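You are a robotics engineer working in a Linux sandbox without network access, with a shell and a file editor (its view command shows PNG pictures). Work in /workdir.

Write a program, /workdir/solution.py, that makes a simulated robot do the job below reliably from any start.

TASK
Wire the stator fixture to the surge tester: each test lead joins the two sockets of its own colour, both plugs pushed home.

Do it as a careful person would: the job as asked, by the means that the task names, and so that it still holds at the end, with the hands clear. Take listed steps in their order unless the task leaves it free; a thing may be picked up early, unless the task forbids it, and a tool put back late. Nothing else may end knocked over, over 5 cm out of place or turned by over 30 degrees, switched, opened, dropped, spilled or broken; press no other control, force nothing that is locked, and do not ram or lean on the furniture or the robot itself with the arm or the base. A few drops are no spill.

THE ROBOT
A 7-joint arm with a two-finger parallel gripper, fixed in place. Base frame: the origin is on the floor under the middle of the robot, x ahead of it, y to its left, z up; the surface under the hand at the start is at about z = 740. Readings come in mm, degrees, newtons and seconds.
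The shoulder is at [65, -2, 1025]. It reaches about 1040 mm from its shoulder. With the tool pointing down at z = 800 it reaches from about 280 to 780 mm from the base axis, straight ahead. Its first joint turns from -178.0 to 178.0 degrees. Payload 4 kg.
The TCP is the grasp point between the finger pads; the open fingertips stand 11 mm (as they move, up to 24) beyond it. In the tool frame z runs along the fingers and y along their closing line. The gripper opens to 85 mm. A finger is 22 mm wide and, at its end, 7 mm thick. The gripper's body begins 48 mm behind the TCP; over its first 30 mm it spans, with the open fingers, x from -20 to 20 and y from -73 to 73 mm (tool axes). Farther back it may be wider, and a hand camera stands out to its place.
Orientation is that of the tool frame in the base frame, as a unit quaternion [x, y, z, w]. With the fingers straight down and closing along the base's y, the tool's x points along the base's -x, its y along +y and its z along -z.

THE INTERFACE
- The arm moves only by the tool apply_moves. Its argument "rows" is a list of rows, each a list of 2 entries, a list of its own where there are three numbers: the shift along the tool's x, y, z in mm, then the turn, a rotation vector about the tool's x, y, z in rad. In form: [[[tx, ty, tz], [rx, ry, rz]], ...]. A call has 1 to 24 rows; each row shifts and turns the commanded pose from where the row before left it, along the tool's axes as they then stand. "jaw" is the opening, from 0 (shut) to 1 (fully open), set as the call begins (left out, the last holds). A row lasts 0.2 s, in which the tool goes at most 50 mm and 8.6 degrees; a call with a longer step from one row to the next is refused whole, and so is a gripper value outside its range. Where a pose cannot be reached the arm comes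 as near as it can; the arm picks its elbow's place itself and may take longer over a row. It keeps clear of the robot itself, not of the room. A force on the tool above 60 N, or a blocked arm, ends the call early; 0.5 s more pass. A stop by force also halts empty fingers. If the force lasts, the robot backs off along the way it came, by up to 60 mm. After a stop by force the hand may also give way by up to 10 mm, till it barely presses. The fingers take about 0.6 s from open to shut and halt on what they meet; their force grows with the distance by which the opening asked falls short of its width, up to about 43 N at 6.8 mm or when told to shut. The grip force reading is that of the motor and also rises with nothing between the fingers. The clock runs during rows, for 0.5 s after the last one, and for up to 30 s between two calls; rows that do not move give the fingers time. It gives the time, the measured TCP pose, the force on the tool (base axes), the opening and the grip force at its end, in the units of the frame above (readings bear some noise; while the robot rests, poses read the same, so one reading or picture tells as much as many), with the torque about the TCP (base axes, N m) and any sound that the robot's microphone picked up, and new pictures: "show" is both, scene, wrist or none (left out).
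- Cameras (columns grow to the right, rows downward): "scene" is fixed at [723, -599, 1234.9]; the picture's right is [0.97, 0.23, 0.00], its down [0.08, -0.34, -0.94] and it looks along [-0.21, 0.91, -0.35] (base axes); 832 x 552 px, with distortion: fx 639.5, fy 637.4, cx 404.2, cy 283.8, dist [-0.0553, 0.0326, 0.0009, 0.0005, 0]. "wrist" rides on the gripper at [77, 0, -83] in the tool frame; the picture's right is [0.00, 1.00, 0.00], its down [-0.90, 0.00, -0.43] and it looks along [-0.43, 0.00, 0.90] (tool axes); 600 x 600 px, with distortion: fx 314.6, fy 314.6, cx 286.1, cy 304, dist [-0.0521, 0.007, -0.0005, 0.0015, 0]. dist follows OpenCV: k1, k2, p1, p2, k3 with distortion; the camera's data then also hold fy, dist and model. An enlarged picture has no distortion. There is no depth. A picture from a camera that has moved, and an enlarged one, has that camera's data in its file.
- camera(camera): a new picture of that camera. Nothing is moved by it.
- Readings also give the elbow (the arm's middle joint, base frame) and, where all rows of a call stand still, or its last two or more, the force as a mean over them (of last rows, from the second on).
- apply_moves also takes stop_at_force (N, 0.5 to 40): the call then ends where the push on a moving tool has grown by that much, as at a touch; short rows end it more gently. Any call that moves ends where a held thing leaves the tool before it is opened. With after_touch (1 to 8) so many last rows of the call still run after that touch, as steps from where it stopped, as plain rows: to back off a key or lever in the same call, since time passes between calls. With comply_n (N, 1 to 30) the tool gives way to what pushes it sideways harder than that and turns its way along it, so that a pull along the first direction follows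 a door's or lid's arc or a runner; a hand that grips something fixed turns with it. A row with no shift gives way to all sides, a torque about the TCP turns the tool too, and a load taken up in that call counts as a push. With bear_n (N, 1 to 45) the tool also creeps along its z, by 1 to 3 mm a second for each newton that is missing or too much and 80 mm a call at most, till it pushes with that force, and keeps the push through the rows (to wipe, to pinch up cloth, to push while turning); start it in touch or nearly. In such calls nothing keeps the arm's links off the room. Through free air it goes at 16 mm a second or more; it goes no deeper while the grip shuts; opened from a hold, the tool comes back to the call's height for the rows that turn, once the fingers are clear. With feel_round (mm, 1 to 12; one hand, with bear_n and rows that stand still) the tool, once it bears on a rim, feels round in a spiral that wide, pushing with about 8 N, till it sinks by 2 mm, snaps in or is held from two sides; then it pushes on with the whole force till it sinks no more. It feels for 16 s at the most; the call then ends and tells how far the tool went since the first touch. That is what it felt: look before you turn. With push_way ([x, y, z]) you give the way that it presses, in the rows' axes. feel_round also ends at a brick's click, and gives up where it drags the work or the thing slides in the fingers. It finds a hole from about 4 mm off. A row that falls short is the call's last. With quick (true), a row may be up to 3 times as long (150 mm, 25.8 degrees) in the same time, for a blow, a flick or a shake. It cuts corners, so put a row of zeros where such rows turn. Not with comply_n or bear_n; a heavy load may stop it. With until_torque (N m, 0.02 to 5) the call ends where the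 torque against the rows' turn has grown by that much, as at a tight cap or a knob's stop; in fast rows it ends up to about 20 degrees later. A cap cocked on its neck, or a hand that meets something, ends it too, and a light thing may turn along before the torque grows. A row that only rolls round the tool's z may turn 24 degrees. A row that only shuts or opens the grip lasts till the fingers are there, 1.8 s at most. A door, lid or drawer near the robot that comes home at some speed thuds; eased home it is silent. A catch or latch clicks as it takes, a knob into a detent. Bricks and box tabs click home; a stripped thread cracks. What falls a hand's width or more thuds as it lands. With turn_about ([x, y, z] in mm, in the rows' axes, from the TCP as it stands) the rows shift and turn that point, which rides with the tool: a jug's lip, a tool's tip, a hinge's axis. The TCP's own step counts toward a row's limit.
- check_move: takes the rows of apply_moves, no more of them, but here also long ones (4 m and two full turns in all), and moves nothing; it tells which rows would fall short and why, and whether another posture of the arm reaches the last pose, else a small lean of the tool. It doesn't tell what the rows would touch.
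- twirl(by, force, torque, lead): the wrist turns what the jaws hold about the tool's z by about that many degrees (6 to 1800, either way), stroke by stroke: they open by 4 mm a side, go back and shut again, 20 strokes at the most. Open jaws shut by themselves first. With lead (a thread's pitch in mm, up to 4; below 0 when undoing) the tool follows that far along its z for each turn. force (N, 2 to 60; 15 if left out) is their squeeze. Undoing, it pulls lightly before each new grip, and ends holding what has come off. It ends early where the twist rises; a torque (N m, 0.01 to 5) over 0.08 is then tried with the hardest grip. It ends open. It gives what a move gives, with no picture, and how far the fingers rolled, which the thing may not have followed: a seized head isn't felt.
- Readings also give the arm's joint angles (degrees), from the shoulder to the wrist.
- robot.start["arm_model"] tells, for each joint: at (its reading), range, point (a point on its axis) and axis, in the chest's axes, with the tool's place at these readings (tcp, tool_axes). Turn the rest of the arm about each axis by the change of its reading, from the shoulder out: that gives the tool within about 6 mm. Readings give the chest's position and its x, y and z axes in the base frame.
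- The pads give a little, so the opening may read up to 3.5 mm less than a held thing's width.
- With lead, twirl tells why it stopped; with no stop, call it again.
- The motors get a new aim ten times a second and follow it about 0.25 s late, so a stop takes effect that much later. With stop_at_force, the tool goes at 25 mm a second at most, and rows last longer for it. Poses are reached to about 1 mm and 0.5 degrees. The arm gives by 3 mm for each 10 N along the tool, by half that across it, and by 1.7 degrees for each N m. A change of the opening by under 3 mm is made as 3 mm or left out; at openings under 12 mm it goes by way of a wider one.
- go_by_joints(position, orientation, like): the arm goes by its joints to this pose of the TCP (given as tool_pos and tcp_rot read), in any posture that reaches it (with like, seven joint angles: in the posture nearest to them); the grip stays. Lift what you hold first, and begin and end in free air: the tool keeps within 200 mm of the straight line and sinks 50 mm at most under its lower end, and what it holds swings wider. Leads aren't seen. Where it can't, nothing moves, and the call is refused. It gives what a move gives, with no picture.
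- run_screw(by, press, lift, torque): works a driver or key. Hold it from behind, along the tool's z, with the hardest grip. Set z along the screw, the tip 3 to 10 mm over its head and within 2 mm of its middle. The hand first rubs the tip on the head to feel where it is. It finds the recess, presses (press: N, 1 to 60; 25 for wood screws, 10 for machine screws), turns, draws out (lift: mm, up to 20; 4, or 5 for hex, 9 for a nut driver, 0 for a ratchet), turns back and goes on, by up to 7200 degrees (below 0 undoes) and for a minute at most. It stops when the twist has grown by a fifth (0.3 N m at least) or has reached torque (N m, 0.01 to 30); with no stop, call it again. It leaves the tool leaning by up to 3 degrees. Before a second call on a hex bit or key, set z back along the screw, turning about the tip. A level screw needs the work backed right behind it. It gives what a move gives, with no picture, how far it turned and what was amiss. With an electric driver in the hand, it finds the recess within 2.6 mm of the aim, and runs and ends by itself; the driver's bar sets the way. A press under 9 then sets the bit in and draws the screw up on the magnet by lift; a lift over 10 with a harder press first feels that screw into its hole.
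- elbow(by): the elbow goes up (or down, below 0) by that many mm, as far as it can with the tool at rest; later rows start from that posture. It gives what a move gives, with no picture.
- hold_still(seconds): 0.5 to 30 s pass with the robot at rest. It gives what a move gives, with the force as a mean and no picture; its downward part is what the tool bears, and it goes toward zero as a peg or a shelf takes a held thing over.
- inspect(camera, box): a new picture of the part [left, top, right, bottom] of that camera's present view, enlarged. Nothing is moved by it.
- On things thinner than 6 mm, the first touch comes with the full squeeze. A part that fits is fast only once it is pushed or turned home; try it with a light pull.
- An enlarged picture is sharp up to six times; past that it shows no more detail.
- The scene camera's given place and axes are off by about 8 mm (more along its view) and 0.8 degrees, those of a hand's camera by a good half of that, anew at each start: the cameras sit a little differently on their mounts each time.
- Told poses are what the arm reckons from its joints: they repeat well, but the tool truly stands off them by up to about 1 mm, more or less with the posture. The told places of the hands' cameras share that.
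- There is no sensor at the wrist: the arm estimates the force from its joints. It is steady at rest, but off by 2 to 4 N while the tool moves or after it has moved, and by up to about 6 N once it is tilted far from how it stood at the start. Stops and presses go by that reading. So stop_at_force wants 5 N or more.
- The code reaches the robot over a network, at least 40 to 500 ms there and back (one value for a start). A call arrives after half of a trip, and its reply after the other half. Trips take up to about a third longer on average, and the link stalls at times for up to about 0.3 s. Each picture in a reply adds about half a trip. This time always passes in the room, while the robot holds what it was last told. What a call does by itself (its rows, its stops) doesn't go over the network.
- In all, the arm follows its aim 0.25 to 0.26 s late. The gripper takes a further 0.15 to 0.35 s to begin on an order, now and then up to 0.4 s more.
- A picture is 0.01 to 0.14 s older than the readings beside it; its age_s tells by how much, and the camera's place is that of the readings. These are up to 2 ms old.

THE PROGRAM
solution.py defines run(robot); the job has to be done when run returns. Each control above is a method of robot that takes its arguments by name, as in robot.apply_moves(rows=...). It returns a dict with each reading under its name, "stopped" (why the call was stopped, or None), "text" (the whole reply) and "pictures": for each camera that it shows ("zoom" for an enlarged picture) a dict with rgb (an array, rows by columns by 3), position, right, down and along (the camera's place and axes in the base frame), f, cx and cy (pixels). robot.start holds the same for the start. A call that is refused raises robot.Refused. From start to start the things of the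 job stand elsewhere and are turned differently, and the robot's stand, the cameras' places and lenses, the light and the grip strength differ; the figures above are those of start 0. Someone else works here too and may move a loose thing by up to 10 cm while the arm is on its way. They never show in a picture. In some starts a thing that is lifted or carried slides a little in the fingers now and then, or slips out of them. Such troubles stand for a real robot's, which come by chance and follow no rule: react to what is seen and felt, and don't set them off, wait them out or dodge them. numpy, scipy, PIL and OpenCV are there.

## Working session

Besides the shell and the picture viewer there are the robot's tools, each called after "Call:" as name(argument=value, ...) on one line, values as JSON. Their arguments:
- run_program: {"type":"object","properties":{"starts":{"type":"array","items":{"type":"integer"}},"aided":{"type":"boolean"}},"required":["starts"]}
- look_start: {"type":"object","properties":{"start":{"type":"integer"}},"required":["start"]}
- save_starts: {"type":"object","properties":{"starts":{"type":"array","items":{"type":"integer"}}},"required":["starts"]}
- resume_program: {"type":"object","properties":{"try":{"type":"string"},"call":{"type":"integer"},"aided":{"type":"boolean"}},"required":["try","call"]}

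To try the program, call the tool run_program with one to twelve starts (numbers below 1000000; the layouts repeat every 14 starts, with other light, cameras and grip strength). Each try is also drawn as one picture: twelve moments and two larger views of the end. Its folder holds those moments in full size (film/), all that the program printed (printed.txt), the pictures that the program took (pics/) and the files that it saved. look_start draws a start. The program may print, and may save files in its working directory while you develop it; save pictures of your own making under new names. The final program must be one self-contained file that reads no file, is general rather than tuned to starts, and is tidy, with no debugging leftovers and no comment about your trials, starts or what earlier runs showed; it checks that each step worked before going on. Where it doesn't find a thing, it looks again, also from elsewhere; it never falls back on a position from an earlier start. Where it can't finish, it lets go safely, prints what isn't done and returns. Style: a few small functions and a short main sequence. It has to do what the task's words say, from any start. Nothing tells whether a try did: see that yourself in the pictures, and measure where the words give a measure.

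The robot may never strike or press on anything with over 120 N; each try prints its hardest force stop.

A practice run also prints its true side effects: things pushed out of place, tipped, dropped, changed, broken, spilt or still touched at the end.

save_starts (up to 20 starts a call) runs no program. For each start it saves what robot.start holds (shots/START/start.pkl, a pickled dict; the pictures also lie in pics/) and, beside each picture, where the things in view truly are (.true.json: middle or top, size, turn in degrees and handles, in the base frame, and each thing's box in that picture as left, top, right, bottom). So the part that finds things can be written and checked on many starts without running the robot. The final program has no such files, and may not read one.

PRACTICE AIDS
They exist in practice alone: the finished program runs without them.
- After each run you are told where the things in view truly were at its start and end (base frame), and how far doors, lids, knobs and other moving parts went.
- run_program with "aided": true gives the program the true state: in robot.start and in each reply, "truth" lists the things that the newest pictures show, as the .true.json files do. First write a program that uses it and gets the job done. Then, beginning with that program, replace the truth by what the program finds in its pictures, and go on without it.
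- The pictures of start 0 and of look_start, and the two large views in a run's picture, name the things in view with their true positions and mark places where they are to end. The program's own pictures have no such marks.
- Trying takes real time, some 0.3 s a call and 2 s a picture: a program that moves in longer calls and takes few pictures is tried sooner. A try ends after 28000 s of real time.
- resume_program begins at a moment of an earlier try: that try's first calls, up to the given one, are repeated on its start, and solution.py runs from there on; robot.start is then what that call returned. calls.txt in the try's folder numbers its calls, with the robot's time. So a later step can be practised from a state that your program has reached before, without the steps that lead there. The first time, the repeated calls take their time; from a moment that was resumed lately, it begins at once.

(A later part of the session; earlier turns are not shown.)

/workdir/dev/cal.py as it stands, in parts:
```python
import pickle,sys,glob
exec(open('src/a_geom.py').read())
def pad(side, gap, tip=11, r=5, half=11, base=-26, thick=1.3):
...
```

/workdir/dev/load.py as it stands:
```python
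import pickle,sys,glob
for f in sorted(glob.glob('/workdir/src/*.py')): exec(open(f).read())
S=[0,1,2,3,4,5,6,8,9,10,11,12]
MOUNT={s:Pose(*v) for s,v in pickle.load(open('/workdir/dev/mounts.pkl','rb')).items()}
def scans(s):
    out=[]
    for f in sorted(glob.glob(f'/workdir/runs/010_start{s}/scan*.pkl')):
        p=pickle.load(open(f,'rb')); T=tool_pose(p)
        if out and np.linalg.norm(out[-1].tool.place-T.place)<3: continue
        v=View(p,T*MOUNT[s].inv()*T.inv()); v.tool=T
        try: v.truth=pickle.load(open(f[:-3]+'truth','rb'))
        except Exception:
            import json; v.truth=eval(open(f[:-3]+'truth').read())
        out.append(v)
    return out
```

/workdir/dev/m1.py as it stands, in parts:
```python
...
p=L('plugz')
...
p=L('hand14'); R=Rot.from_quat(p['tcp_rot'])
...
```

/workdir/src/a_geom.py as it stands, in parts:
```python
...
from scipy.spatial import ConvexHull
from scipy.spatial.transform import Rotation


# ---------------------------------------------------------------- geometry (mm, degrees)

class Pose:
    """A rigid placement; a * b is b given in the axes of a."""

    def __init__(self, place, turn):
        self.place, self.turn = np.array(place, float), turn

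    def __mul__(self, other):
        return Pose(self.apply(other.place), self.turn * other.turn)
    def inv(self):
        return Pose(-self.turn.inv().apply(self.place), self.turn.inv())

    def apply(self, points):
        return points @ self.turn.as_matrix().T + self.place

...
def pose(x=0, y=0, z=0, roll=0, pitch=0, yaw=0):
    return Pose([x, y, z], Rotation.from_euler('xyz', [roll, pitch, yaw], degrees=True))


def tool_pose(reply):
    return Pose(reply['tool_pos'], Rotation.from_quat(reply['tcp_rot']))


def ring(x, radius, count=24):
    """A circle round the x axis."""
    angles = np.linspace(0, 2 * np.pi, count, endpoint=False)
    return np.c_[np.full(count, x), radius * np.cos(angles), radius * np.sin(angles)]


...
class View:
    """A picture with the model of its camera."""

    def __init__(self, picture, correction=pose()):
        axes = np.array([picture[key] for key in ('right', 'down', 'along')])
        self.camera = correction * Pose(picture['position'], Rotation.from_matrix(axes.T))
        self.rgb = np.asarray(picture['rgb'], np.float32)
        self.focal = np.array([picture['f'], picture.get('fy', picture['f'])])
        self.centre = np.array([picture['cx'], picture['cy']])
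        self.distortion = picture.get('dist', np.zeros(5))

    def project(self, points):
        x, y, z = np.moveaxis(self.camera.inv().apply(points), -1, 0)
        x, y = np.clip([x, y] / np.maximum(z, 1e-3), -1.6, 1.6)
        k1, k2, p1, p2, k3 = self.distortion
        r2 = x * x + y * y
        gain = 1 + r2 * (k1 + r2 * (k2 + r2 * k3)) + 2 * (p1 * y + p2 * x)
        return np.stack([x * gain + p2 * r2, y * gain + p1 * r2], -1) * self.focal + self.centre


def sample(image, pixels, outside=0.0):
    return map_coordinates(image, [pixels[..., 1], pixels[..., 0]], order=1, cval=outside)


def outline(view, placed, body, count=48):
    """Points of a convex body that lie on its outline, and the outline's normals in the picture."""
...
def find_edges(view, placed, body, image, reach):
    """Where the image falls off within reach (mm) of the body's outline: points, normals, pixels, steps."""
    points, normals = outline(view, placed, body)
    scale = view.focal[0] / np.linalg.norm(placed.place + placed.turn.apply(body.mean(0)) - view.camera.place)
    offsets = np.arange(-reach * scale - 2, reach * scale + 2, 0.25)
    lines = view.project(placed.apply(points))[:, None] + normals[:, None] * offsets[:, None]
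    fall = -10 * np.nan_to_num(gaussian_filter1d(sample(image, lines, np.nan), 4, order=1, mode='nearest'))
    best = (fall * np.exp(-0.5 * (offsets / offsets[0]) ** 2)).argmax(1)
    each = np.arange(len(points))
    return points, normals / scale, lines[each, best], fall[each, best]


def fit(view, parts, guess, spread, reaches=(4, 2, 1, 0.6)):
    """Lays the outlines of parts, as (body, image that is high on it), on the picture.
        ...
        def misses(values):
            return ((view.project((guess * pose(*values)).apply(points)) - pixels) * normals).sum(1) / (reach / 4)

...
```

```bash
cd /workdir && python - <<'E'
s=open('src/a_geom.py').read()
s=s.replace('''    """A picture with the model of its camera."""

    def __init__(self, picture, correction=pose()):''','''    """A picture with the model of its camera; colours are judged against the bench top's."""

    def __init__(self, picture, correction=pose(), bench=None):''')
s=s.replace('''        self.rgb = np.asarray(picture['rgb'], np.float32)
''','')
s=s.replace('''picture.get('dist', np.zeros(5))
''','''picture.get('dist', np.zeros(5))
        self.level = np.log(cv2.GaussianBlur(np.asarray(picture['rgb'], np.float32), (0, 0), 0.7) + 8)
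        upper = self.level[:len(self.level) // 2:4, ::4].reshape(-1, 3)
        self.bench = np.median(upper[upper[:, 2] >= np.percentile(upper[:, 2], 50)], axis=0) if bench is None else bench

    def likeness(self, colour):
        """An image that is 1 on this colour and 0 on the bench and on other colours."""
        red, green, blue = np.moveaxis(self.level - self.bench, -1, 0)
        hue = (red - green) + 1j * (blue - green)
        if colour == 'black':
            darkness = np.clip(-(red + green + blue) / 1.5 - 0.5, 0, 1)
            return darkness * np.clip(2 - 5 * np.abs(hue - HUES[colour]), 0, 1)
        ratio = hue / HUES[colour]
        return np.clip(ratio.real - np.abs(ratio.imag), 0, 1)
''')
s=s.replace('''from scipy.spatial.transform import Rotation

''','''from scipy.spatial.transform import Rotation

COLOURS = ('red', 'green', 'black', 'blue', 'yellow')
# log(red / green) + i log(blue / green), taken against the bench top
HUES = {'red': 0.95 - 0.14j, 'green': -0.46 - 0.58j, 'black': 0.1 - 0.07j, 'blue': -0.23 + 0.38j,
        'yellow': 0.28 - 0.95j, 'brass': 0.2 - 0.4j}
BENCH_Z = 740.0
SOCKET_HEIGHT, SOCKET_PITCH, DISC_RADIUS = 48.0, 36.0, 11.0
PLUG_RADIUS, BARREL_LENGTH, PIN_LENGTH = 6.5, 30.0, 14.0
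CELL = 2.0

''')
open('src/a_geom.py','w').write(s)
E
cat > src/b_find.py <<'E'


def top_view(view, images, centre, half):
    """The images as seen from above on the level plane through centre: the cells' places and values."""
    steps = np.arange(-half, half, CELL)
    cells = centre + np.stack(np.meshgrid(steps, steps, [0], indexing='ij'), -1)[:, :, 0]
    pixels = view.project(cells)
    pixels[pixels[..., 1] > view.finger_row] = -1
    return cells, np.stack([sample(image, pixels) for image in images], -1)


def probe(values, seeds, headings, offsets):
    """The values at offsets (ahead + i left) from seed cells, as [seed, heading, offset, image]."""
    turned = np.exp(1j * np.radians(headings))[:, None] * np.array(offsets) / CELL
    rows, columns = (np.clip(seeds[:, k, None, None] + np.rint(part).astype(int), 0, len(values) - 1)
                     for k, part in enumerate((turned.real, turned.imag)))
    return values[rows, columns]


def peaks(scores, places, least, apart):
    """Indices of the best scores, no two of them closer than apart."""
    kept = []
    for i in np.argsort(-scores):
        if scores[i] > least and all(np.linalg.norm(places[i] - places[k]) > apart for k in kept):
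            kept.append(i)
    return kept


# ---------------------------------------------------------------- the things
# A panel's x axis points into it at the middle socket; a plug's runs from the barrel's front along the pin.

SOCKET_Y = SOCKET_PITCH * np.arange(2, -3, -1)
BARREL = np.vstack([ring(0, 5.6), ring(-1, PLUG_RADIUS), ring(1 - BARREL_LENGTH, PLUG_RADIUS), ring(-BARREL_LENGTH, 5.6)])


def fit_panel(view, guess, colours, reaches=(6, 3, 1.5, 0.8)):
    """The panel's pose from the outlines of its discs, and how many discs' worth of outline agree."""
    discs = [(ring(0, DISC_RADIUS, 48) + [0, y, 0], view.likeness(colour)) for y, colour in zip(SOCKET_Y, colours)]
    placed, shares = fit(view, discs, guess, np.array([10, 10, 5, 0.01, 0.01, 5]), reaches)
    return placed, shares.sum()


def find_panels(view, centre, half):
    """Rows of five sockets, one of each colour, as {colours from left to right: pose}."""
    cells, values = top_view(view, [view.likeness(colour) for colour in COLOURS], centre, half)
    values = cv2.GaussianBlur(values, (0, 0), 1.2)
    reds = np.argwhere(values[::2, ::2, 0] > 0.4)[:1500] * 2
    headings = np.arange(-180, 180, 3)
    panels = {}
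    for red_y in SOCKET_Y:
        across = SOCKET_Y - red_y
        discs = sum(probe(values, reds, headings, 1j * (across + side)) for side in (-6, 6)) / 2
        gaps = probe(values, reds, headings, 1j * (across[1:] + SOCKET_PITCH / 2)).max(3).mean(2)
        sight = cells[tuple(reds.T)] - view.camera.place
        facing = np.cos(np.radians(headings) - np.arctan2(sight[:, 1:2], sight[:, :1])) > 0.2
        scores = (discs.max(2).mean(2) + discs.max(2).min(2) - gaps) * facing
        for i in peaks(scores.max(1), cells[tuple(reds.T)], 0.6, 30)[:2]:
            best = scores[i].argmax()
            order = max(permutations(range(5)), key=lambda each: discs[i, best, range(5), each].sum())
            colours = tuple(COLOURS[k] for k in order)
            guess = pose(*cells[tuple(reds[i])], yaw=headings[best]) * pose(y=-red_y)
            placed, agreement = fit_panel(view, guess, colours)
            if agreement > 2.8:
                panels[colours] = placed
                placed.info = (round(float(scores[i].max()), 2), round(agreement, 2))
    return panels


def find_plugs(view, colour, centre, half):
    """Poses of the plugs of a colour that lie on the bench, the clearest first."""
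    image = view.likeness(colour)
    cells, values = top_view(view, [image, view.likeness('brass')], centre, half)
    own = np.ascontiguousarray(values[..., 0])
    seeds = np.argwhere((cv2.blur(own, (5, 5)) > 0.6) & (cv2.blur(own, (25, 25)) < 0.5))
    headings = np.arange(-180, 180, 6)

    def mean(aheads, lefts, k=0):
        return probe(values[..., k], seeds, headings, [a + 1j * b for a in aheads for b in lefts]).mean(2)

    scores = (mean((-12, -6, 0, 6, 12), (-4, 0, 4)) - mean((-10, 0, 10), (-12, 12)) - 0.5 * mean((22, 30), (-5, 5))
              + 0.3 * mean((-20, -26, -32), (0,)) - 0.3 * mean((-24, -32), (-8, 8)) + 0.3 * mean((20, 23, 26), (0,), 1))
    plugs = []
    for i in peaks(scores.max(1), cells[tuple(seeds.T)], 0.6, 16)[:6]:
        guess = pose(*cells[tuple(seeds[i])], yaw=headings[scores[i].argmax()]) * pose(x=BARREL_LENGTH / 2)
        placed, (share,) = fit(view, [(BARREL, image)], guess, np.array([4, 4, 0.3, 0.01, 0.5, 8]), (4, 2.5, 1.5))
        placed.info = (round(float(scores[i].max()), 2), round(share, 2))
        plugs.append(placed)
    return plugs
E
cat > /tmp/a.py <<'E'
exec(open('dev/load.py').read())
import time
for s in S:
    for j,v in enumerate(scans(s)):
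        v.finger_row=v.project(v.tool.apply(np.array([11,0,11.])))[1]+int(sys.argv[1])
        c=v.tool.place.copy(); c[2]=788; t=time.time()
        ps=find_panels(v,c,500)
        print(s,j,[(''.join(x[2] for x in k),p.place.round(1).tolist(),round(float(p.heading),1),p.info[0],float(p.info[1])) for k,p in ps.items()],round(time.time()-t,1))
E
python /tmp/a.py 200
```

```text
0 0 [('udlea', [695.1, 290.0, 781.3], 49.2, 0.68, 2.88)] 0.3
0 1 [] 0.3
0 2 [] 0.4
1 0 [] 0.2
1 1 [] 0.6
1 2 [] 0.4
2 0 [] 0.2
2 1 [] 0.3
2 2 [] 0.5
3 0 [] 0.2
3 1 [] 0.3
3 2 [('dluae', [485.5, 370.8, 784.6], 44.8, 1.64, 3.27), ('udlea', [682.8, 226.0, 779.9], 37.3, 1.7, 3.13)] 0.6
4 0 [] 0.3
4 1 [] 0.6
5 0 [] 0.3
5 1 [] 0.3
5 2 [] 0.2
6 0 [] 0.4
6 1 [] 0.4
6 2 [] 0.5
8 0 [] 0.2
8 1 [] 0.2
9 0 [('dluae', [556.7, -81.4, 785.0], 0.0, 1.36, 3.46), ('udlea', [581.9, -333.2, 781.6], -9.3, 1.23, 3.56), ('audle', [590.4, -299.1, 778.0], -9.8, 1.27, 3.04)] 0.3
9 1 [('dluae', [557.0, -80.0, 784.8], 0.0, 1.46, 3.42), ('udlea', [583.6, -332.5, 779.8], -9.5, 1.33, 3.58), ('audle', [590.9, -297.4, 778.2], -9.8, 1.34, 2.92)] 0.3
9 2 [('dluae', [557.7, -83.4, 780.2], -0.1, 1.22, 2.98)] 0.2
10 0 [('dluae', [380.3, 474.6, 787.4], 44.6, 0.82, 2.85)] 0.3
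10 1 [] 0.5
11 0 [] 0.2
11 1 [] 0.3
11 2 [] 0.2
12 0 [] 0.2
12 1 [] 0.2
12 2 [] 0.5
```

```bash
cd /workdir && cat >> dev/load.py <<'E'
def draw(v,bodies,box=None,k=3,img=None):
    I=(np.exp(v.level)-8).clip(0,255)[...,::-1].astype(np.uint8) if img is None else cv2.cvtColor((img*255).clip(0,255).astype(np.uint8),cv2.COLOR_GRAY2BGR)
    I=cv2.resize(I,None,fx=k,fy=k,interpolation=cv2.INTER_CUBIC); U=[]
    for P,b in bodies:
        pt,_=outline(v,P,b,32); u=v.project(P.apply(pt))*k+(k-1)/2; U.append(u)
        for q in u: cv2.circle(I,tuple(np.round(q).astype(int).tolist()),0 if k>1 else 1,(255,0,255),-1)
    if box is None: return I
    c=np.concatenate(U).mean(0).round().astype(int); return cv2.getRectSubPix(I,box,(float(c[0]),float(c[1])))
E
cat > /tmp/a.py <<'E'
exec(open('dev/load.py').read())
t=[]
for s,j in ((3,2),(9,1)):
    v=scans(s)[j]; v.finger_row=600; c=v.tool.place.copy(); c[2]=788
    print(np.exp(v.bench)-8)
    ps=find_panels(v,c,500)
    for k,p in list(ps.items())[:2]:
        B=[(p,ring(0,11,48)+[0,y,0]) for y in SOCKET_Y]
        t.append(np.hstack([draw(v,B,(800,300),4),draw(v,B,(800,300),4,np.max([v.likeness(c) for c in COLOURS],0))]))
cv2.imwrite('v/a.png',np.vstack(t))
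E
python /tmp/a.py
```

```text
[129.58496 145.79187 149.66283]
[123.27133 138.69878 150.33861]
```

View /workdir/v/a.png

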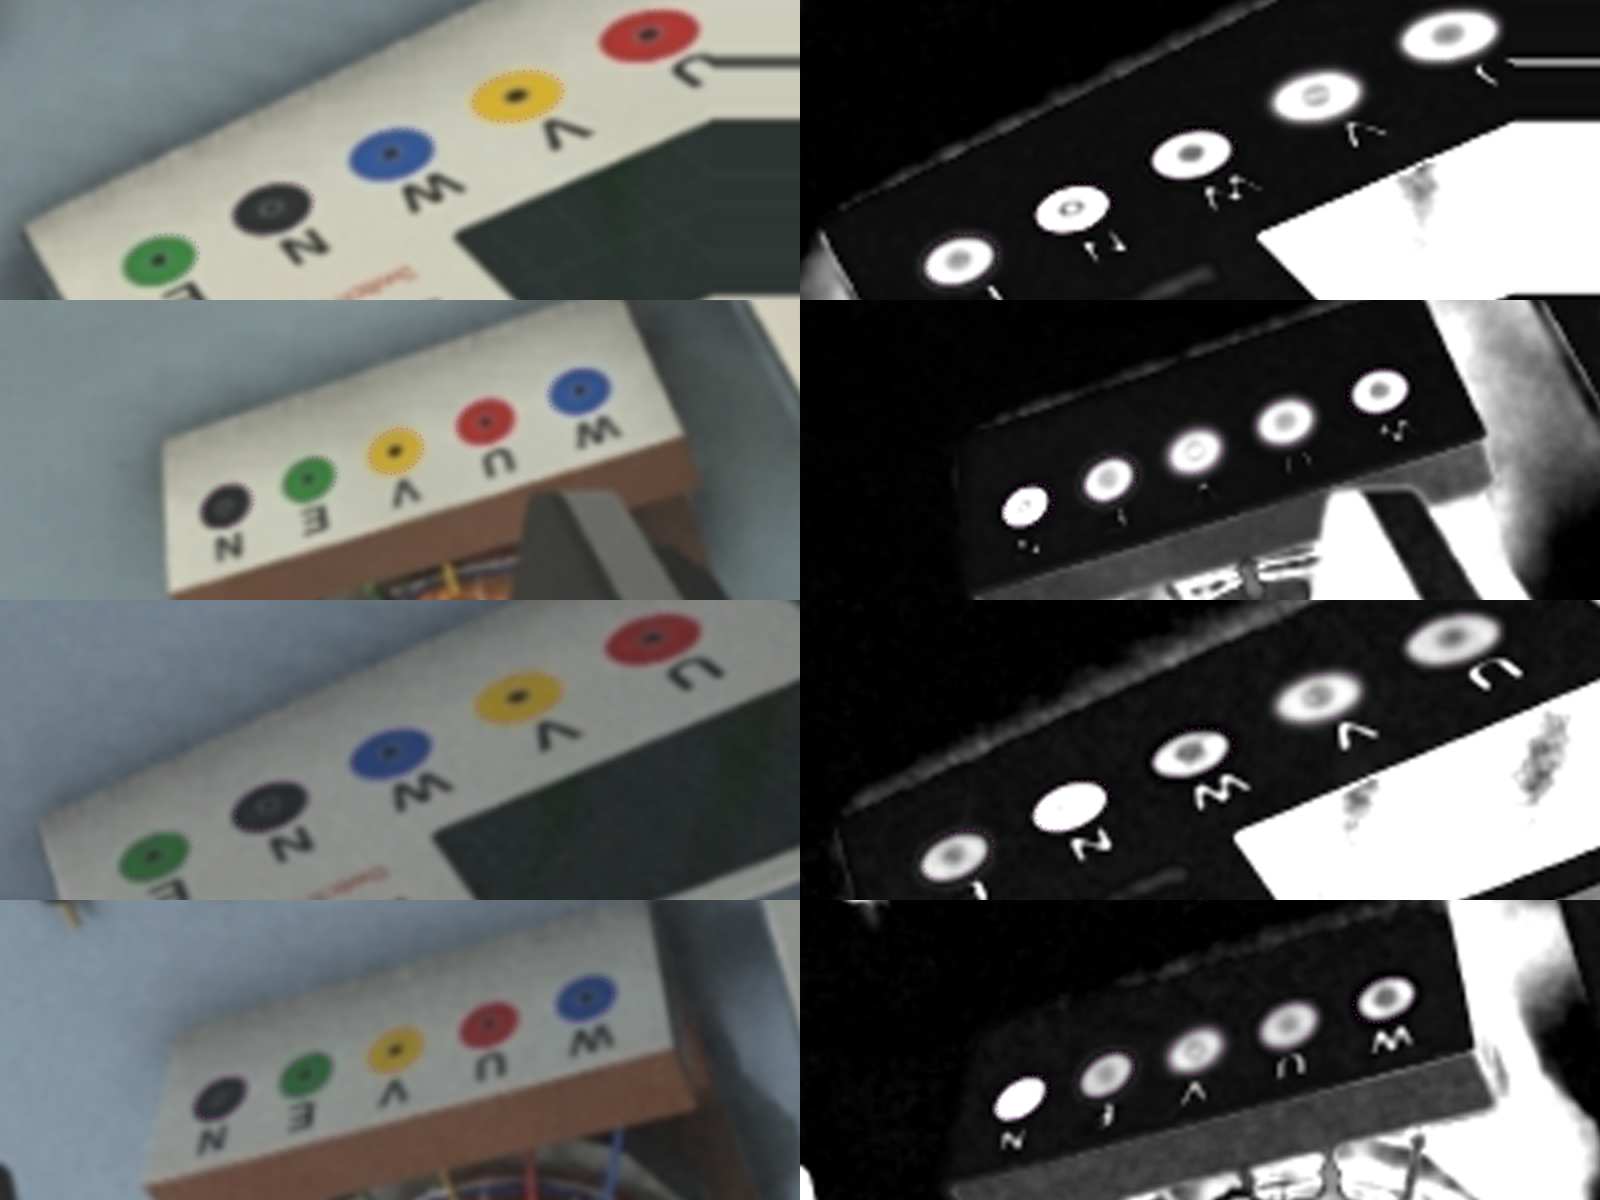

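```bash
cd /workdir && cat > /tmp/ed.py <<'E'
s=open('src/a_geom.py').read()
s=s.replace("return points, normals / scale, lines[each, best], fall[each, best]","return points, normals / (0.3 + scale * reach / 4), lines[each, best], fall[each, best]")
s=s.replace(".sum(1) / (reach / 4)",".sum(1)")
open('src/a_geom.py','w').write(s)
s=open('src/b_find.py').read()
s=s.replace('''def fit_panel(''','''PAD = np.array([(side * (6 + 5 * np.cos(a)), y, z) for side in (-1, 1) for y in (0, 1.4)
                for a, z in [(0, -26.3)] + [(a, 6 + 5 * np.sin(a)) for a in np.linspace(0, np.pi / 2, 7)]])


def mount_error(views, gap):
    """How the hand camera is off, from the open finger pads in views given in the tool's axes."""
    view, dark = views[0], -np.max([each.level.mean(2) for each in views], axis=0)
    pads = [(PAD + [0, gap / 2, 0]) * [1, side, 1] for side in (-1, 1)]
    points, normals = map(np.concatenate, zip(*(outline(view, pose(), pad, 32) for pad in pads)))
    shifts = np.mgrid[-18:19, -18:19, -18:19].reshape(3, -1).T
    pixels = view.project(points + shifts[:, None])
    contrast = np.clip(sample(dark, pixels - 2 * normals) - sample(dark, pixels + 2 * normals), 0, 0.5).mean(1)
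    seen, shares = fit(view, [(pad, dark) for pad in pads], pose(*shifts[contrast.argmax()]),
                       np.array([5, 5, 5, 0.3, 0.3, 0.3]), (2, 1, 0.6))
    return seen.inv() if shares.mean() > 0.5 else None


def fit_panel(''',1)
open('src/b_find.py','w').write(s)
E
python /tmp/ed.py; cat > /tmp/a.py <<'E'
exec(open('dev/load.py').read())
L=lambda f:pickle.load(open(f,'rb'))
ps={n:L(f'runs/003_start7/{n}.pkl') for n in ('top','front','front2','plug','frontz')}
print({n:p['gap'] for n,p in ps.items()})
M=mount_error([View(p,tool_pose(p).inv()) for n,p in ps.items() if p['gap']>80 and 'z' not in n],ps['top']['gap']); print(M.place,M.turn.as_rotvec(degrees=True))
m=L('dev/mounts.pkl'); m[7]=(M.inv().place,M.inv().turn); pickle.dump(m,open('dev/mounts.pkl','wb'))
for n in ('pre','up','s60','s25'): ps[n]=L(f'runs/004_start7/{n}.pkl')
def V(p,M):
    T=tool_pose(p); v=View(p,T*M*T.inv()); v.finger_row=600; v.tool=T; return v
def centres(v,P,cols):
    out={}
    for y,c in zip(SOCKET_Y,cols):
        Q,sh=fit(v,[(ring(0,11,48),v.likeness(c))],P*pose(y=y),np.array([.01,3,3,.01,.01,.01]),(4,2,1.5))
        if sh[0]>.8: out[c]=Q.place
    return out
def tri(views,known):
  for cols,P in known.items():
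    obs={c:[] for c in cols}
    for v in views:
        Q,a=fit_panel(v,P,cols,(10,6,3,1.5,.8))
        if a<1.5: continue
        print('   ',cols[0],Q.place.round(1),round(Q.heading,2),round(a,1),'dist',round(np.linalg.norm(Q.place-v.camera.place)))
        for c,x in centres(v,Q,cols).items(): obs[c].append((v.camera.place,(x-v.camera.place)/np.linalg.norm(x-v.camera.place)))
    X=[]
    for c,o in obs.items():
        if len(o)<2: X.append([np.nan]*3); continue
        A=sum(np.eye(3)-np.outer(d,d) for _,d in o); X.append(np.linalg.solve(A,sum((np.eye(3)-np.outer(d,d))@p for p,d in o)))
    X=np.array(X); print(cols[0],'z',X[:,2].round(1),'pitch',np.linalg.norm(np.diff(X,axis=0),axis=1).round(2))
views=[V(p,M) for n,p in ps.items() if 'z' not in n]
known={}
for v in views[:3]:
    c=v.tool.place.copy(); c[2]=786
    for k,p in find_panels(v,c,500).items():
        if k[0] in('red','blue') and k[-1] in ('green','black'): known[k]=p
tri(views,known)
E
python /tmp/a.py
```

```text
{'top': 84.8, 'front': 85.2, 'front2': 84.8, 'plug': 85.2, 'frontz': 85.2}
[ 1.39731531 -1.23922266 -2.41966335] [-0.04552216  0.14837706 -0.08173544]
    red [523.4 406.2 783.9] 44.98 5.0 dist 387
    red [523.  405.5 787.2] 44.89 5.0 dist 257
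    red [522.8 405.8 788. ] 44.96 4.0 dist 225
    red [522.4 405.8 786.7] 45.02 4.8 dist 230
    red [524.5 407.2 787.5] 44.85 1.6 dist 225
    red [522.6 405.8 787.9] 44.77 2.8 dist 232
    red [522.8 405.3 787.8] 44.81 4.3 dist 222
    red [522.9 405.4 788.2] 44.74 4.1 dist 184
red z [788.9 789.4 788.4 788.4 788.6] pitch [35.93 35.13 35.98 35.75]
    blue [690.2 214.4 780.1] 35.76 4.7 dist 462
    blue [686.3 215.9 787. ] 35.58 2.3 dist 276
blue z [789.  789.5   nan   nan   nan] pitch [34.64   nan   nan   nan]
```

```bash
cd /workdir && cat > /tmp/ed.py <<'E'
s=open('src/b_find.py').read()
a=s.index('def find_panels'); b=s.index('def find_plugs')
s=s[:a]+'''def find_panels(view, centre, half):
    """Rows of five sockets, one of each colour, as {colours from left to right: pose}."""
    cells, values = top_view(view, [view.likeness(colour) for colour in COLOURS], centre, half)
    values = cv2.GaussianBlur(values, (0, 0), 1.2)
    reds = np.argwhere(values[::2, ::2, 0] > 0.4)[:1500] * 2
    headings = np.arange(-180, 180, 3)
    sight = cells[tuple(reds.T)] - view.camera.place
    facing = np.cos(np.radians(headings) - np.arctan2(sight[:, 1:2], sight[:, :1])) > 0.2
    rows = []
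    for red_y in SOCKET_Y:
        across = SOCKET_Y - red_y
        discs = sum(probe(values, reds, headings, 1j * (across + side)) for side in (-6, 6)) / 2
        gaps = probe(values, reds, headings, 1j * (across[1:] + SOCKET_PITCH / 2)).max(3).mean(2)
        scores = (discs.max(2).mean(2) + discs.max(2).min(2) - gaps) * facing
        for i in peaks(scores.max(1), cells[tuple(reds.T)], 0.6, 30)[:2]:
            best = scores[i].argmax()
            order = max(permutations(range(5)), key=lambda each: discs[i, best, range(5), each].sum())
            colours = tuple(COLOURS[k] for k in order)
            guess = pose(*cells[tuple(reds[i])], yaw=headings[best]) * pose(y=-red_y)
            rows.append((colours, *fit_panel(view, guess, colours)))
            rows[-1][1].info=(round(float(scores[i].max()),2),round(float(rows[-1][2]),1))
    best = peaks(np.array([row[2] for row in rows]), [row[1].place for row in rows], 4.1, 150)
    return dict(rows[i][:2] for i in best)


'''+s[b:]
s=s.replace("np.array([10, 10, 5, 0.01, 0.01, 5])","np.array([10, 10, 1, 0.01, 0.01, 5])")
open('src/b_find.py','w').write(s)
E
python /tmp/ed.py; cat > /tmp/a.py <<'E'
exec(open('dev/load.py').read())
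import time
E=[];FP=[];MISS=[]
for s in S:
    o=[]
    for j,v in enumerate(scans(s)):
        v.finger_row=600
        c=v.tool.place.copy(); c[2]=788
        ps=find_panels(v,c,500)
        o+=[(j,''.join(x[2] for x in k),p.place.round().astype(int).tolist(),round(float(p.heading)),p.info[1]) for k,p in ps.items()]
        v.finger_row=v.project(v.tool.apply(np.array([11,0,11.])))[1]-3; c[2]=746.5
        for col in COLOURS:
            T=[pose(*t['centre'],yaw=t['yaw']+90) for t in v.truth if t['name']==col+' test plug']
            F=find_plugs(v,col,c,420); used=set()
            for f in F:
                d=[(t.inv()*f) for t in T]; k=[i for i,x in enumerate(d) if np.linalg.norm(x.place-[13,0,0])<14 and abs(x.heading)<30]
                if k: E.append([*d[k[0]].place,d[k[0]].heading,*f.info,COLOURS.index(col)]); used.add(k[0])
                else: FP.append((s,j,col,f.place.round().astype(int).tolist(),*map(float,f.info)))
            for i,t in enumerate(T):
                u=v.project(t.place)
                if i not in used and 20<u[0]<580 and 20<u[1]<v.finger_row-20 and np.abs(t.place-c).max()<390: MISS.append((s,j,col,u.round().tolist()))
    print(s,*o)
E=np.array(E)
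for k in range(5): print(COLOURS[k],(E[:,-1]==k).sum(),np.percentile(E[E[:,-1]==k,:6],[0,50,100],axis=0).T.round(1).tolist())
print(len(FP),[f for f in FP if f[-2]>.75]); print(MISS)
E
time python /tmp/a.py
```

```text
0 (0, 'dluae', [487, 441, 787], 45, 4.7) (0, 'udlea', [686, 291, 788], 50, 4.4) (2, 'udlea', [688, 292, 787], 49, 4.9)
1 (0, 'udlea', [568, 323, 788], 34, 4.4) (2, 'udlea', [565, 323, 786], 32, 4.9)
2 (0, 'dluae', [453, 405, 788], 46, 4.8) (2, 'udlea', [620, 252, 787], 33, 4.9)
3 (2, 'dluae', [485, 370, 786], 45, 5.0) (2, 'udlea', [677, 222, 786], 38, 5.0)
4 (0, 'udlea', [544, 309, 787], 43, 4.9)
5 (0, 'dluae', [555, -134, 788], 1, 4.6) (0, 'udlea', [525, -375, 788], 4, 4.4) (1, 'dluae', [555, -133, 786], 0, 4.5) (1, 'udlea', [526, -377, 787], 4, 4.4) (2, 'dluae', [555, -132, 787], 0, 4.5)
6 (0, 'udlea', [598, 356, 787], 42, 4.8) (2, 'udlea', [599, 356, 787], 42, 4.7)
8 (0, 'dluae', [484, 512, 787], 45, 4.2)
9 (0, 'dluae', [556, -82, 786], 0, 5.0) (0, 'udlea', [578, -330, 786], -9, 5.0) (1, 'dluae', [556, -81, 787], 0, 5.0) (1, 'udlea', [579, -330, 786], -9, 5.0) (2, 'dluae', [554, -82, 786], 0, 4.9)
10 (0, 'dluae', [380, 475, 787], 45, 5.0) (0, 'udlea', [550, 309, 787], 39, 5.0)
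11 (0, 'udlea', [595, -370, 787], -18, 4.1) (0, 'dluae', [555, -134, 788], 1, 4.1) (1, 'udlea', [595, -367, 787], -18, 4.1) (2, 'dluae', [554, -134, 788], 0, 4.2)
12 (0, 'udlea', [687, 194, 788], 32, 4.2) (2, 'udlea', [687, 194, 787], 32, 4.8) (2, 'dluae', [521, 336, 787], 45, 4.6)
red 43 [[8.1, 10.7, 24.3], [-1.4, 0.4, 2.3], [-0.5, 0.5, 0.5], [-2.9, 0.2, 3.4], [0.7, 1.3, 1.4], [0.5, 0.9, 1.0]]
green 39 [[8.5, 10.5, 14.0], [-2.4, 0.5, 1.9], [-0.5, 0.5, 0.5], [-2.7, 0.3, 3.5], [1.0, 1.3, 1.5], [0.8, 0.9, 1.0]]
black 42 [[9.3, 11.2, 13.4], [-0.9, 1.3, 3.6], [-0.5, 0.5, 0.5], [-1.6, 0.5, 2.7], [1.0, 1.3, 1.4], [0.6, 0.9, 1.0]]
blue 23 [[7.7, 10.9, 15.1], [-0.9, 0.5, 2.1], [0.5, 0.5, 0.5], [-2.4, 0.4, 5.7], [1.0, 1.2, 1.4], [0.8, 0.9, 1.0]]
yellow 35 [[6.9, 11.5, 25.5], [-3.0, -0.1, 3.2], [-0.5, 0.5, 0.5], [-8.8, -2.3, 6.8], [0.7, 1.2, 1.5], [0.4, 1.0, 1.0]]
409 [(0, 0, 'red', [398, 320, 746], 0.78, 0.62), (0, 0, 'green', [344, 380, 746], 0.79, 0.6), (0, 0, 'green', [323, 435, 747], 0.78, 0.62), (0, 0, 'black', [25, 449, 746], 0.84, 0.38), (0, 0, 'black', [182, 292, 747], 0.78, 0.42), (0, 0, 'blue', [21, 690, 746], 0.93, 0.33), (0, 0, 'blue', [243, 530, 747], 0.85, 0.54), (0, 0, 'blue', [299, 508, 747], 0.83, 0.6), (0, 0, 'blue', [22, 642, 747], 0.76, 0.27), (0, 1, 'black', [418, -417, 747], 0.84, 0.44), (0, 1, 'black', [415, -395, 746], 0.76, 0.44), (0, 2, 'red', [407, 324, 747], 1.0, 0.75), (0, 2, 'red', [456, 289, 747], 0.98, 0.83), (0, 2, 'green', [345, 368, 746], 0.84, 0.5), (0, 2, 'green', [562, 443, 746], 0.83, 0.5), (0, 2, 'black', [537, 453, 747], 1.06, 0.67), (0, 2, 'black', [572, 194, 747], 1.06, 0.71), (0, 2, 'black', [612, 152, 747], 1.01, 0.83), (0, 2, 'black', [707, 475, 746], 1.0, 0.67), (0, 2, 'blue', [505, 471, 747], 0.93, 0.54), (0, 2, 'blue', [650, 365, 746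], 0.81, 0.48), (1, 0, 'black', [359, 45, 746], 1.13, 0.58), (1, 0, 'black', [-121, 528, 746], 0.77, 0.15), (1, 0, 'blue', [159, 484, 746], 0.78, 0.58), (1, 1, 'black', [387, -1, 746], 0.81, 0.23), (1, 1, 'black', [325, -413, 747], 0.81, 0.46), (1, 1, 'yellow', [493, 86, 747], 1.21, 0.52), (1, 1, 'yellow', [496, 37, 747], 1.2, 0.5), (1, 1, 'yellow', [557, 54, 746], 0.87, 0.42), (1, 2, 'red', [320, 358, 747], 1.0, 0.27), (1, 2, 'red', [364, 308, 746], 0.97, 0.52), (1, 2, 'red', [568, 370, 746], 0.82, 0.71), (1, 2, 'black', [457, 189, 747], 1.08, 0.62), (1, 2, 'black', [670, 411, 746], 0.96, 0.92), (1, 2, 'black', [500, 131, 747], 0.91, 0.54), (1, 2, 'black', [634, 281, 747], 0.86, 0.52), (1, 2, 'blue', [549, 405, 746], 0.78, 0.62), (1, 2, 'yellow', [493, 86, 746], 1.09, 0.58), (1, 2, 'yellow', [503, 29, 747], 1.09, 0.56), (1, 2, 'yellow', [556, 59, 746], 0.81, 0.56), (2, 0, 'green', [256, 462, 746], 0.76, 0.62), (2, 0, 'blue', [218, 582, 747], 0.88, 0.62), (2, 0, 'blue', [257, 536, 747], 0.87, 0.65), (2, 0, 'blue', [-62, 595, 747], 0.8, 0.58), (2, 0, 'blue', [-83, 622, 747], 0.76, 0.67), (2, 1, 'black', [533, 60, 747], 0.92, 0.58), (2, 1, 'black', [479, 60, 747], 0.88, 0.54), (2, 1, 'black', [382, -424, 746], 0.82, 0.46), (2, 1, 'black', [644, -437, 747], 0.82, 0.52), (2, 1, 'yellow', [603, 36, 747], 1.25, 0.58), (2, 1, 'yellow', [616, -15, 747], 1.14, 0.54), (2, 1, 'yellow', [657, 57, 746], 0.82, 0.46), (2, 2, 'red', [332, 336, 746], 0.92, 0.52), (2, 2, 'red', [362, 286, 746], 0.88, 0.48), (2, 2, 'green', [521, 414, 747], 0.81, 0.65), (2, 2, 'black', [493, 432, 746], 1.03, 0.6), (2, 2, 'black', [528, 63, 747], 0.93, 0.62), (2, 2, 'black', [469, 62, 746], 0.92, 0.6), (2, 2, 'black', [693, 210, 747], 0.91, 0.67), (2, 2, 'blue', [462, 471, 747], 0.94, 0.67), (2, 2, 'blue',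 [614, 367, 747], 0.79, 0.54), (2, 2, 'yellow', [609, 44, 747], 1.24, 1.0), (2, 2, 'yellow', [632, -16, 747], 1.2, 0.96), (2, 2, 'yellow', [440, 471, 747], 1.09, 0.5), (2, 2, 'yellow', [438, 453, 746], 0.76, 0.4), (3, 0, 'green', [727, 215, 746], 0.87, 0.46), (3, 0, 'black', [527, -143, 747], 1.02, 0.81), (3, 0, 'black', [521, 42, 747], 1.01, 0.62), (3, 0, 'black', [747, 191, 746], 1.0, 0.46), (3, 0, 'black', [371, -463, 747], 0.98, 0.52), (3, 0, 'yellow', [670, -66, 746], 1.25, 1.0), (3, 0, 'yellow', [633, -24, 747], 1.07, 0.58), (3, 0, 'yellow', [445, -407, 747], 0.96, 0.83), (3, 0, 'yellow', [392, -462, 746], 0.92, 0.83), (3, 1, 'black', [465, 65, 746], 0.96, 0.56), (3, 1, 'black', [521, 43, 747], 0.95, 0.67), (3, 1, 'black', [578, -201, 746], 0.89, 0.65), (3, 1, 'black', [392, -456, 746], 0.8, 0.46), (3, 1, 'yellow', [633, -23, 747], 1.14, 0.56), (3, 1, 'yellow', [659, -77, 747], 1.13, 0.6), (3, 1, 'yellow', [434, -429, 746], 0.93, 0.79), (3, 1, 'yellow', [384, -480, 746], 0.9, 0.83), (3, 2, 'red', [448, 445, 746], 0.91, 0.67), (3, 2, 'red', [408, 265, 747], 0.88, 0.58), (3, 2, 'red', [449, 210, 747], 0.87, 0.6), (3, 2, 'green', [340, 333, 746], 0.97, 0.5), (3, 2, 'green', [380, 295, 746], 0.95, 0.5), (3, 2, 'green', [556, 370, 747], 0.79, 0.56), (3, 2, 'black', [528, 387, 746], 0.91, 0.58), (3, 2, 'black', [468, 66, 747], 0.9, 0.52), (3, 2, 'black', [519, 37, 746], 0.88, 0.58), (3, 2, 'black', [527, 463, 747], 0.83, 0.54), (3, 2, 'blue', [499, 428, 747], 0.93, 0.65), (3, 2, 'blue', [688, 321, 747], 0.77, 0.42), (3, 2, 'yellow', [630, -16, 746], 1.12, 0.62), (3, 2, 'yellow', [655, -70, 746], 1.04, 0.62), (3, 2, 'yellow', [478, 427, 747], 0.88, 0.6), (4, 0, 'red', [407, 311, 746], 0.95, 0.58), (4, 0, 'red', [358, 360, 747], 0.94, 0.54), (4, 0, 'red', [547, 342, 746],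 0.85, 0.58), (4, 0, 'green', [231, 423, 746], 0.94, 0.54), (4, 0, 'green', [289, 404, 746], 0.91, 0.54), (4, 0, 'green', [578, 318, 747], 0.83, 0.62), (4, 0, 'black', [442, 266, 747], 0.99, 0.56), (4, 0, 'black', [645, 498, 747], 0.94, 0.31), (4, 0, 'black', [463, 210, 747], 0.91, 0.56), (4, 0, 'black', [412, 497, 746], 0.84, 0.44), (4, 0, 'blue', [386, 505, 747], 0.93, 0.44), (5, 0, 'red', [398, -141, 747], 0.83, 0.58), (5, 0, 'red', [584, -79, 747], 0.82, 0.62), (5, 0, 'red', [414, -199, 747], 0.81, 0.58), (5, 0, 'green', [402, -28, 747], 0.87, 0.56), (5, 0, 'green', [425, -83, 746], 0.83, 0.56), (5, 0, 'black', [341, -261, 746], 0.87, 0.75), (5, 0, 'black', [240, -348, 746], 0.81, 0.1), (5, 0, 'black', [332, -325, 747], 0.8, 0.56), (5, 0, 'black', [235, -240, 746], 0.8, 0.27), (5, 0, 'blue', [456, 132, 747], 0.86, 0.52), (5, 0, 'blue', [487, 82, 747], 0.85, 0.56), (5, 1, 'red', [399, -141, 747], 0.86, 0.58), (5, 1, 'red', [585, -76, 747], 0.84, 0.54), (5, 1, 'red', [415, -199, 747], 0.79, 0.58), (5, 1, 'green', [404, -33, 746], 0.88, 0.46), (5, 1, 'green', [430, -91, 747], 0.87, 0.58), (5, 1, 'black', [241, -498, 746], 0.95, 0.1), (5, 1, 'black', [339, -262, 746], 0.88, 0.71), (5, 1, 'black', [685, 1, 746], 0.87, 0.54), (5, 1, 'black', [237, -485, 746], 0.84, 0.1), (5, 1, 'blue', [491, 73, 746], 0.86, 0.54), (5, 1, 'blue', [585, -113, 746], 0.78, 0.58), (5, 1, 'yellow', [507, -551, 746], 0.76, 0.58), (5, 2, 'red', [399, -141, 747], 0.81, 0.58), (5, 2, 'red', [412, -188, 746], 0.8, 0.62), (5, 2, 'red', [580, -97, 746], 0.8, 0.58), (5, 2, 'green', [404, -37, 747], 0.79, 0.58), (5, 2, 'green', [428, -92, 747], 0.77, 0.54), (5, 2, 'black', [667, -230, 746], 0.87, 0.58), (5, 2, 'black', [620, -77, 747], 0.84, 0.54), (5, 2, 'black', [583, -206, 746], 0.84, 0.33), (5, 2, 'black',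 [593, -296, 747], 0.79, 0.35), (5, 2, 'blue', [324, 401, 747], 0.85, 0.5), (5, 2, 'blue', [453, 132, 746], 0.78, 0.6), (5, 2, 'blue', [492, 75, 747], 0.77, 0.62), (6, 0, 'red', [604, 418, 747], 0.82, 0.56), (6, 0, 'green', [646, 349, 746], 0.79, 0.5), (6, 0, 'black', [438, 307, 747], 1.07, 0.75), (6, 0, 'black', [488, 267, 746], 1.05, 0.56), (6, 0, 'black', [667, 326, 746], 0.94, 0.44), (6, 0, 'black', [568, -44, 746], 0.91, 0.62), (6, 0, 'yellow', [588, 110, 746], 1.12, 0.67), (6, 0, 'yellow', [641, 82, 746], 1.04, 0.62), (6, 0, 'yellow', [539, -7, 747], 0.8, 0.5), (6, 1, 'black', [378, -403, 746], 0.76, 0.69), (6, 1, 'yellow', [648, 93, 747], 1.21, 0.9), (6, 1, 'yellow', [585, 108, 746], 0.97, 0.48), (6, 2, 'red', [409, 412, 746], 0.95, 0.58), (6, 2, 'black', [436, 303, 747], 1.02, 0.54), (6, 2, 'black', [488, 266, 747], 0.97, 0.56), (6, 2, 'black', [529, -2, 746], 0.9, 0.62), (6, 2, 'black', [665, 328, 746], 0.88, 0.4), (6, 2, 'blue', [573, 431, 746], 0.91, 0.52), (6, 2, 'yellow', [584, 105, 746], 1.04, 0.58), (6, 2, 'yellow', [638, 79, 746], 0.96, 0.58), (6, 2, 'yellow', [535, -2, 746], 0.83, 0.42), (8, 0, 'red', [420, 424, 746], 0.84, 0.62), (8, 0, 'red', [447, 371, 747], 0.83, 0.65), (8, 0, 'green', [353, 424, 746], 0.86, 0.6), (8, 0, 'green', [314, 470, 746], 0.79, 0.6), (8, 0, 'black', [528, 602, 746], 1.05, 0.23), (8, 0, 'black', [572, 195, 747], 0.96, 0.56), (8, 0, 'black', [510, 212, 746], 0.94, 0.67), (8, 0, 'black', [525, 500, 746], 0.88, 0.35), (8, 1, 'red', [447, 370, 746], 0.79, 0.62), (8, 1, 'red', [418, 423, 746], 0.77, 0.6), (8, 1, 'green', [351, 423, 746], 0.8, 0.58), (8, 1, 'black', [516, 215, 747], 1.0, 0.6), (8, 1, 'black', [537, 516, 747], 0.98, 0.48), (8, 1, 'black', [571, 195, 747], 0.88, 0.6), (8, 1, 'black', [556, 164, 746], 0.79, 0.38), (9,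 0, 'red', [412, -64, 746], 0.87, 0.6), (9, 0, 'red', [391, -115, 746], 0.81, 0.56), (9, 0, 'green', [437, 27, 747], 0.94, 0.56), (9, 0, 'green', [457, -30, 747], 0.92, 0.58), (9, 0, 'black', [589, -420, 746], 0.99, 0.69), (9, 0, 'black', [237, -356, 747], 0.92, 0.29), (9, 0, 'black', [450, -471, 747], 0.92, 0.54), (9, 0, 'black', [236, -276, 746], 0.91, 0.31), (9, 0, 'blue', [465, 164, 747], 0.85, 0.48), (9, 0, 'blue', [584, -60, 746], 0.78, 0.56), (9, 0, 'yellow', [427, -528, 747], 1.12, 0.88), (9, 0, 'yellow', [446, -467, 746], 1.06, 0.56), (9, 1, 'red', [412, -63, 746], 0.92, 0.56), (9, 1, 'red', [390, -113, 747], 0.82, 0.54), (9, 1, 'red', [581, -11, 746], 0.77, 0.67), (9, 1, 'green', [437, 28, 747], 0.95, 0.54), (9, 1, 'green', [459, -39, 746], 0.93, 0.56), (9, 1, 'black', [236, -481, 747], 1.04, 0.33), (9, 1, 'black', [596, -422, 747], 1.02, 0.69), (9, 1, 'black', [708, -294, 747], 0.96, 0.5), (9, 1, 'black', [461, -343, 747], 0.93, 0.62), (9, 1, 'blue', [587, -53, 746], 0.79, 0.58), (9, 1, 'yellow', [447, -467, 746], 1.09, 0.67), (9, 1, 'yellow', [418, -519, 746], 1.03, 0.58), (9, 2, 'red', [414, -55, 747], 0.85, 0.56), (9, 2, 'red', [392, -121, 747], 0.82, 0.48), (9, 2, 'green', [436, 26, 746], 0.85, 0.6), (9, 2, 'green', [457, -30, 746], 0.82, 0.62), (9, 2, 'black', [722, -344, 747], 0.94, 0.48), (9, 2, 'black', [669, -151, 746], 0.85, 0.56), (9, 2, 'black', [577, -130, 747], 0.83, 0.38), (9, 2, 'black', [411, -50, 746], 0.82, 0.5), (9, 2, 'black', [616, -9, 747], 0.8, 0.54), (9, 2, 'black', [453, -64, 746], 0.79, 0.42), (9, 2, 'blue', [354, 384, 747], 1.04, 0.54), (9, 2, 'blue', [405, 432, 746], 0.98, 0.31), (9, 2, 'blue', [397, 412, 746], 0.88, 0.4), (9, 2, 'blue', [468, 152, 746], 0.85, 0.6), (10, 0, 'red', [315, 392, 747], 0.88, 0.65), (10, 0, 'red', [370,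 368, 747], 0.86, 0.56), (10, 0, 'green', [220, 488, 746], 0.84, 0.52), (10, 0, 'green', [268, 453, 746], 0.82, 0.56), (10, 0, 'black', [324, 631, 746], 0.99, 0.75), (10, 0, 'black', [398, 526, 746], 0.88, 0.54), (10, 0, 'black', [452, 207, 746], 0.87, 0.71), (10, 0, 'black', [469, 150, 747], 0.85, 0.73), (10, 0, 'blue', [212, 621, 747], 0.9, 0.52), (10, 0, 'yellow', [558, 149, 747], 1.17, 0.96), (10, 0, 'yellow', [582, 96, 746], 1.13, 1.0), (10, 1, 'yellow', [569, 85, 746], 1.26, 0.52), (10, 1, 'yellow', [626, 116, 746], 0.85, 0.4), (11, 0, 'red', [453, -187, 746], 0.79, 0.6), (11, 0, 'green', [413, -31, 746], 0.81, 0.56), (11, 0, 'green', [392, -87, 746], 0.76, 0.58), (11, 0, 'black', [235, -369, 747], 0.9, 0.29), (11, 0, 'black', [413, -345, 746], 0.82, 0.75), (11, 0, 'black', [235, -253, 746], 0.81, 0.31), (11, 0, 'black', [368, -292, 746], 0.78, 0.52), (11, 0, 'blue', [500, 7, 746], 0.78, 0.54), (11, 0, 'yellow', [332, -472, 746], 0.99, 0.88), (11, 1, 'red', [455, -187, 746], 0.82, 0.65), (11, 1, 'red', [477, -243, 746], 0.79, 0.62), (11, 1, 'green', [393, -88, 746], 0.81, 0.58), (11, 1, 'green', [413, -32, 746], 0.79, 0.6), (11, 1, 'black', [235, -475, 746], 1.22, 0.48), (11, 1, 'black', [669, -284, 746], 0.97, 0.54), (11, 1, 'black', [623, -270, 747], 0.92, 0.58), (11, 1, 'black', [416, -354, 747], 0.88, 0.65), (11, 1, 'blue', [502, 70, 746], 0.86, 0.52), (11, 1, 'blue', [503, 17, 747], 0.83, 0.54), (11, 1, 'yellow', [326, -477, 747], 1.05, 0.71), (11, 1, 'yellow', [325, -529, 746], 1.03, 0.83), (11, 1, 'yellow', [252, -462, 746], 0.86, 0.4), (11, 1, 'yellow', [241, -462, 746], 0.76, 0.35), (11, 2, 'green', [391, -88, 747], 0.77, 0.54), (11, 2, 'black', [661, -222, 747], 0.86, 0.54), (11, 2, 'black', [618, -75, 747], 0.82, 0.54), (12, 0, 'green', [322, 324, 746],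 0.82, 0.54), (12, 0, 'black', [601, -197, 746], 0.84, 0.54), (12, 0, 'black', [142, 270, 746], 0.8, 0.12), (12, 0, 'yellow', [568, -156, 746], 0.9, 0.9), (12, 0, 'yellow', [527, -197, 746], 0.87, 0.85), (12, 0, 'yellow', [528, -200, 747], 0.78, 0.81), (12, 1, 'black', [677, 47, 747], 1.13, 0.73), (12, 1, 'black', [634, 93, 747], 1.11, 0.52), (12, 1, 'black', [437, -490, 747], 0.92, 0.42), (12, 1, 'black', [620, 83, 747], 0.88, 0.38), (12, 1, 'yellow', [623, -99, 746], 1.14, 0.6), (12, 1, 'yellow', [674, -145, 747], 1.07, 0.62), (12, 1, 'yellow', [600, -213, 746], 1.07, 0.54), (12, 1, 'yellow', [557, -170, 746], 0.97, 0.44), (12, 2, 'red', [441, 242, 747], 0.92, 0.6), (12, 2, 'red', [493, 213, 747], 0.89, 0.62), (12, 2, 'red', [482, 448, 747], 0.8, 0.69), (12, 2, 'green', [354, 285, 747], 0.98, 0.56), (12, 2, 'green', [318, 325, 746], 0.96, 0.31), (12, 2, 'black', [677, 316, 747], 0.99, 0.81), (12, 2, 'black', [633, 282, 747], 0.97, 0.83), (12, 2, 'black', [678, 49, 747], 0.94, 0.65), (12, 2, 'black', [641, 95, 747], 0.91, 0.69), (12, 2, 'blue', [531, 388, 747], 0.79, 0.58), (12, 2, 'yellow', [639, -92, 747], 1.14, 0.94), (12, 2, 'yellow', [679, -130, 746], 1.07, 0.96), (12, 2, 'yellow', [563, -161, 746], 1.03, 0.4), (12, 2, 'yellow', [611, -203, 746], 0.95, 0.46), (12, 2, 'yellow', [532, -203, 747], 0.9, 0.46), (12, 2, 'yellow', [571, -231, 746], 0.81, 0.38)]
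[(12, 2, 'yellow', [165.0, 291.0]), (12, 2, 'yellow', [142.0, 310.0])]
real	0m40.786s
user	0m40.542s
sys	0m0.412s
```

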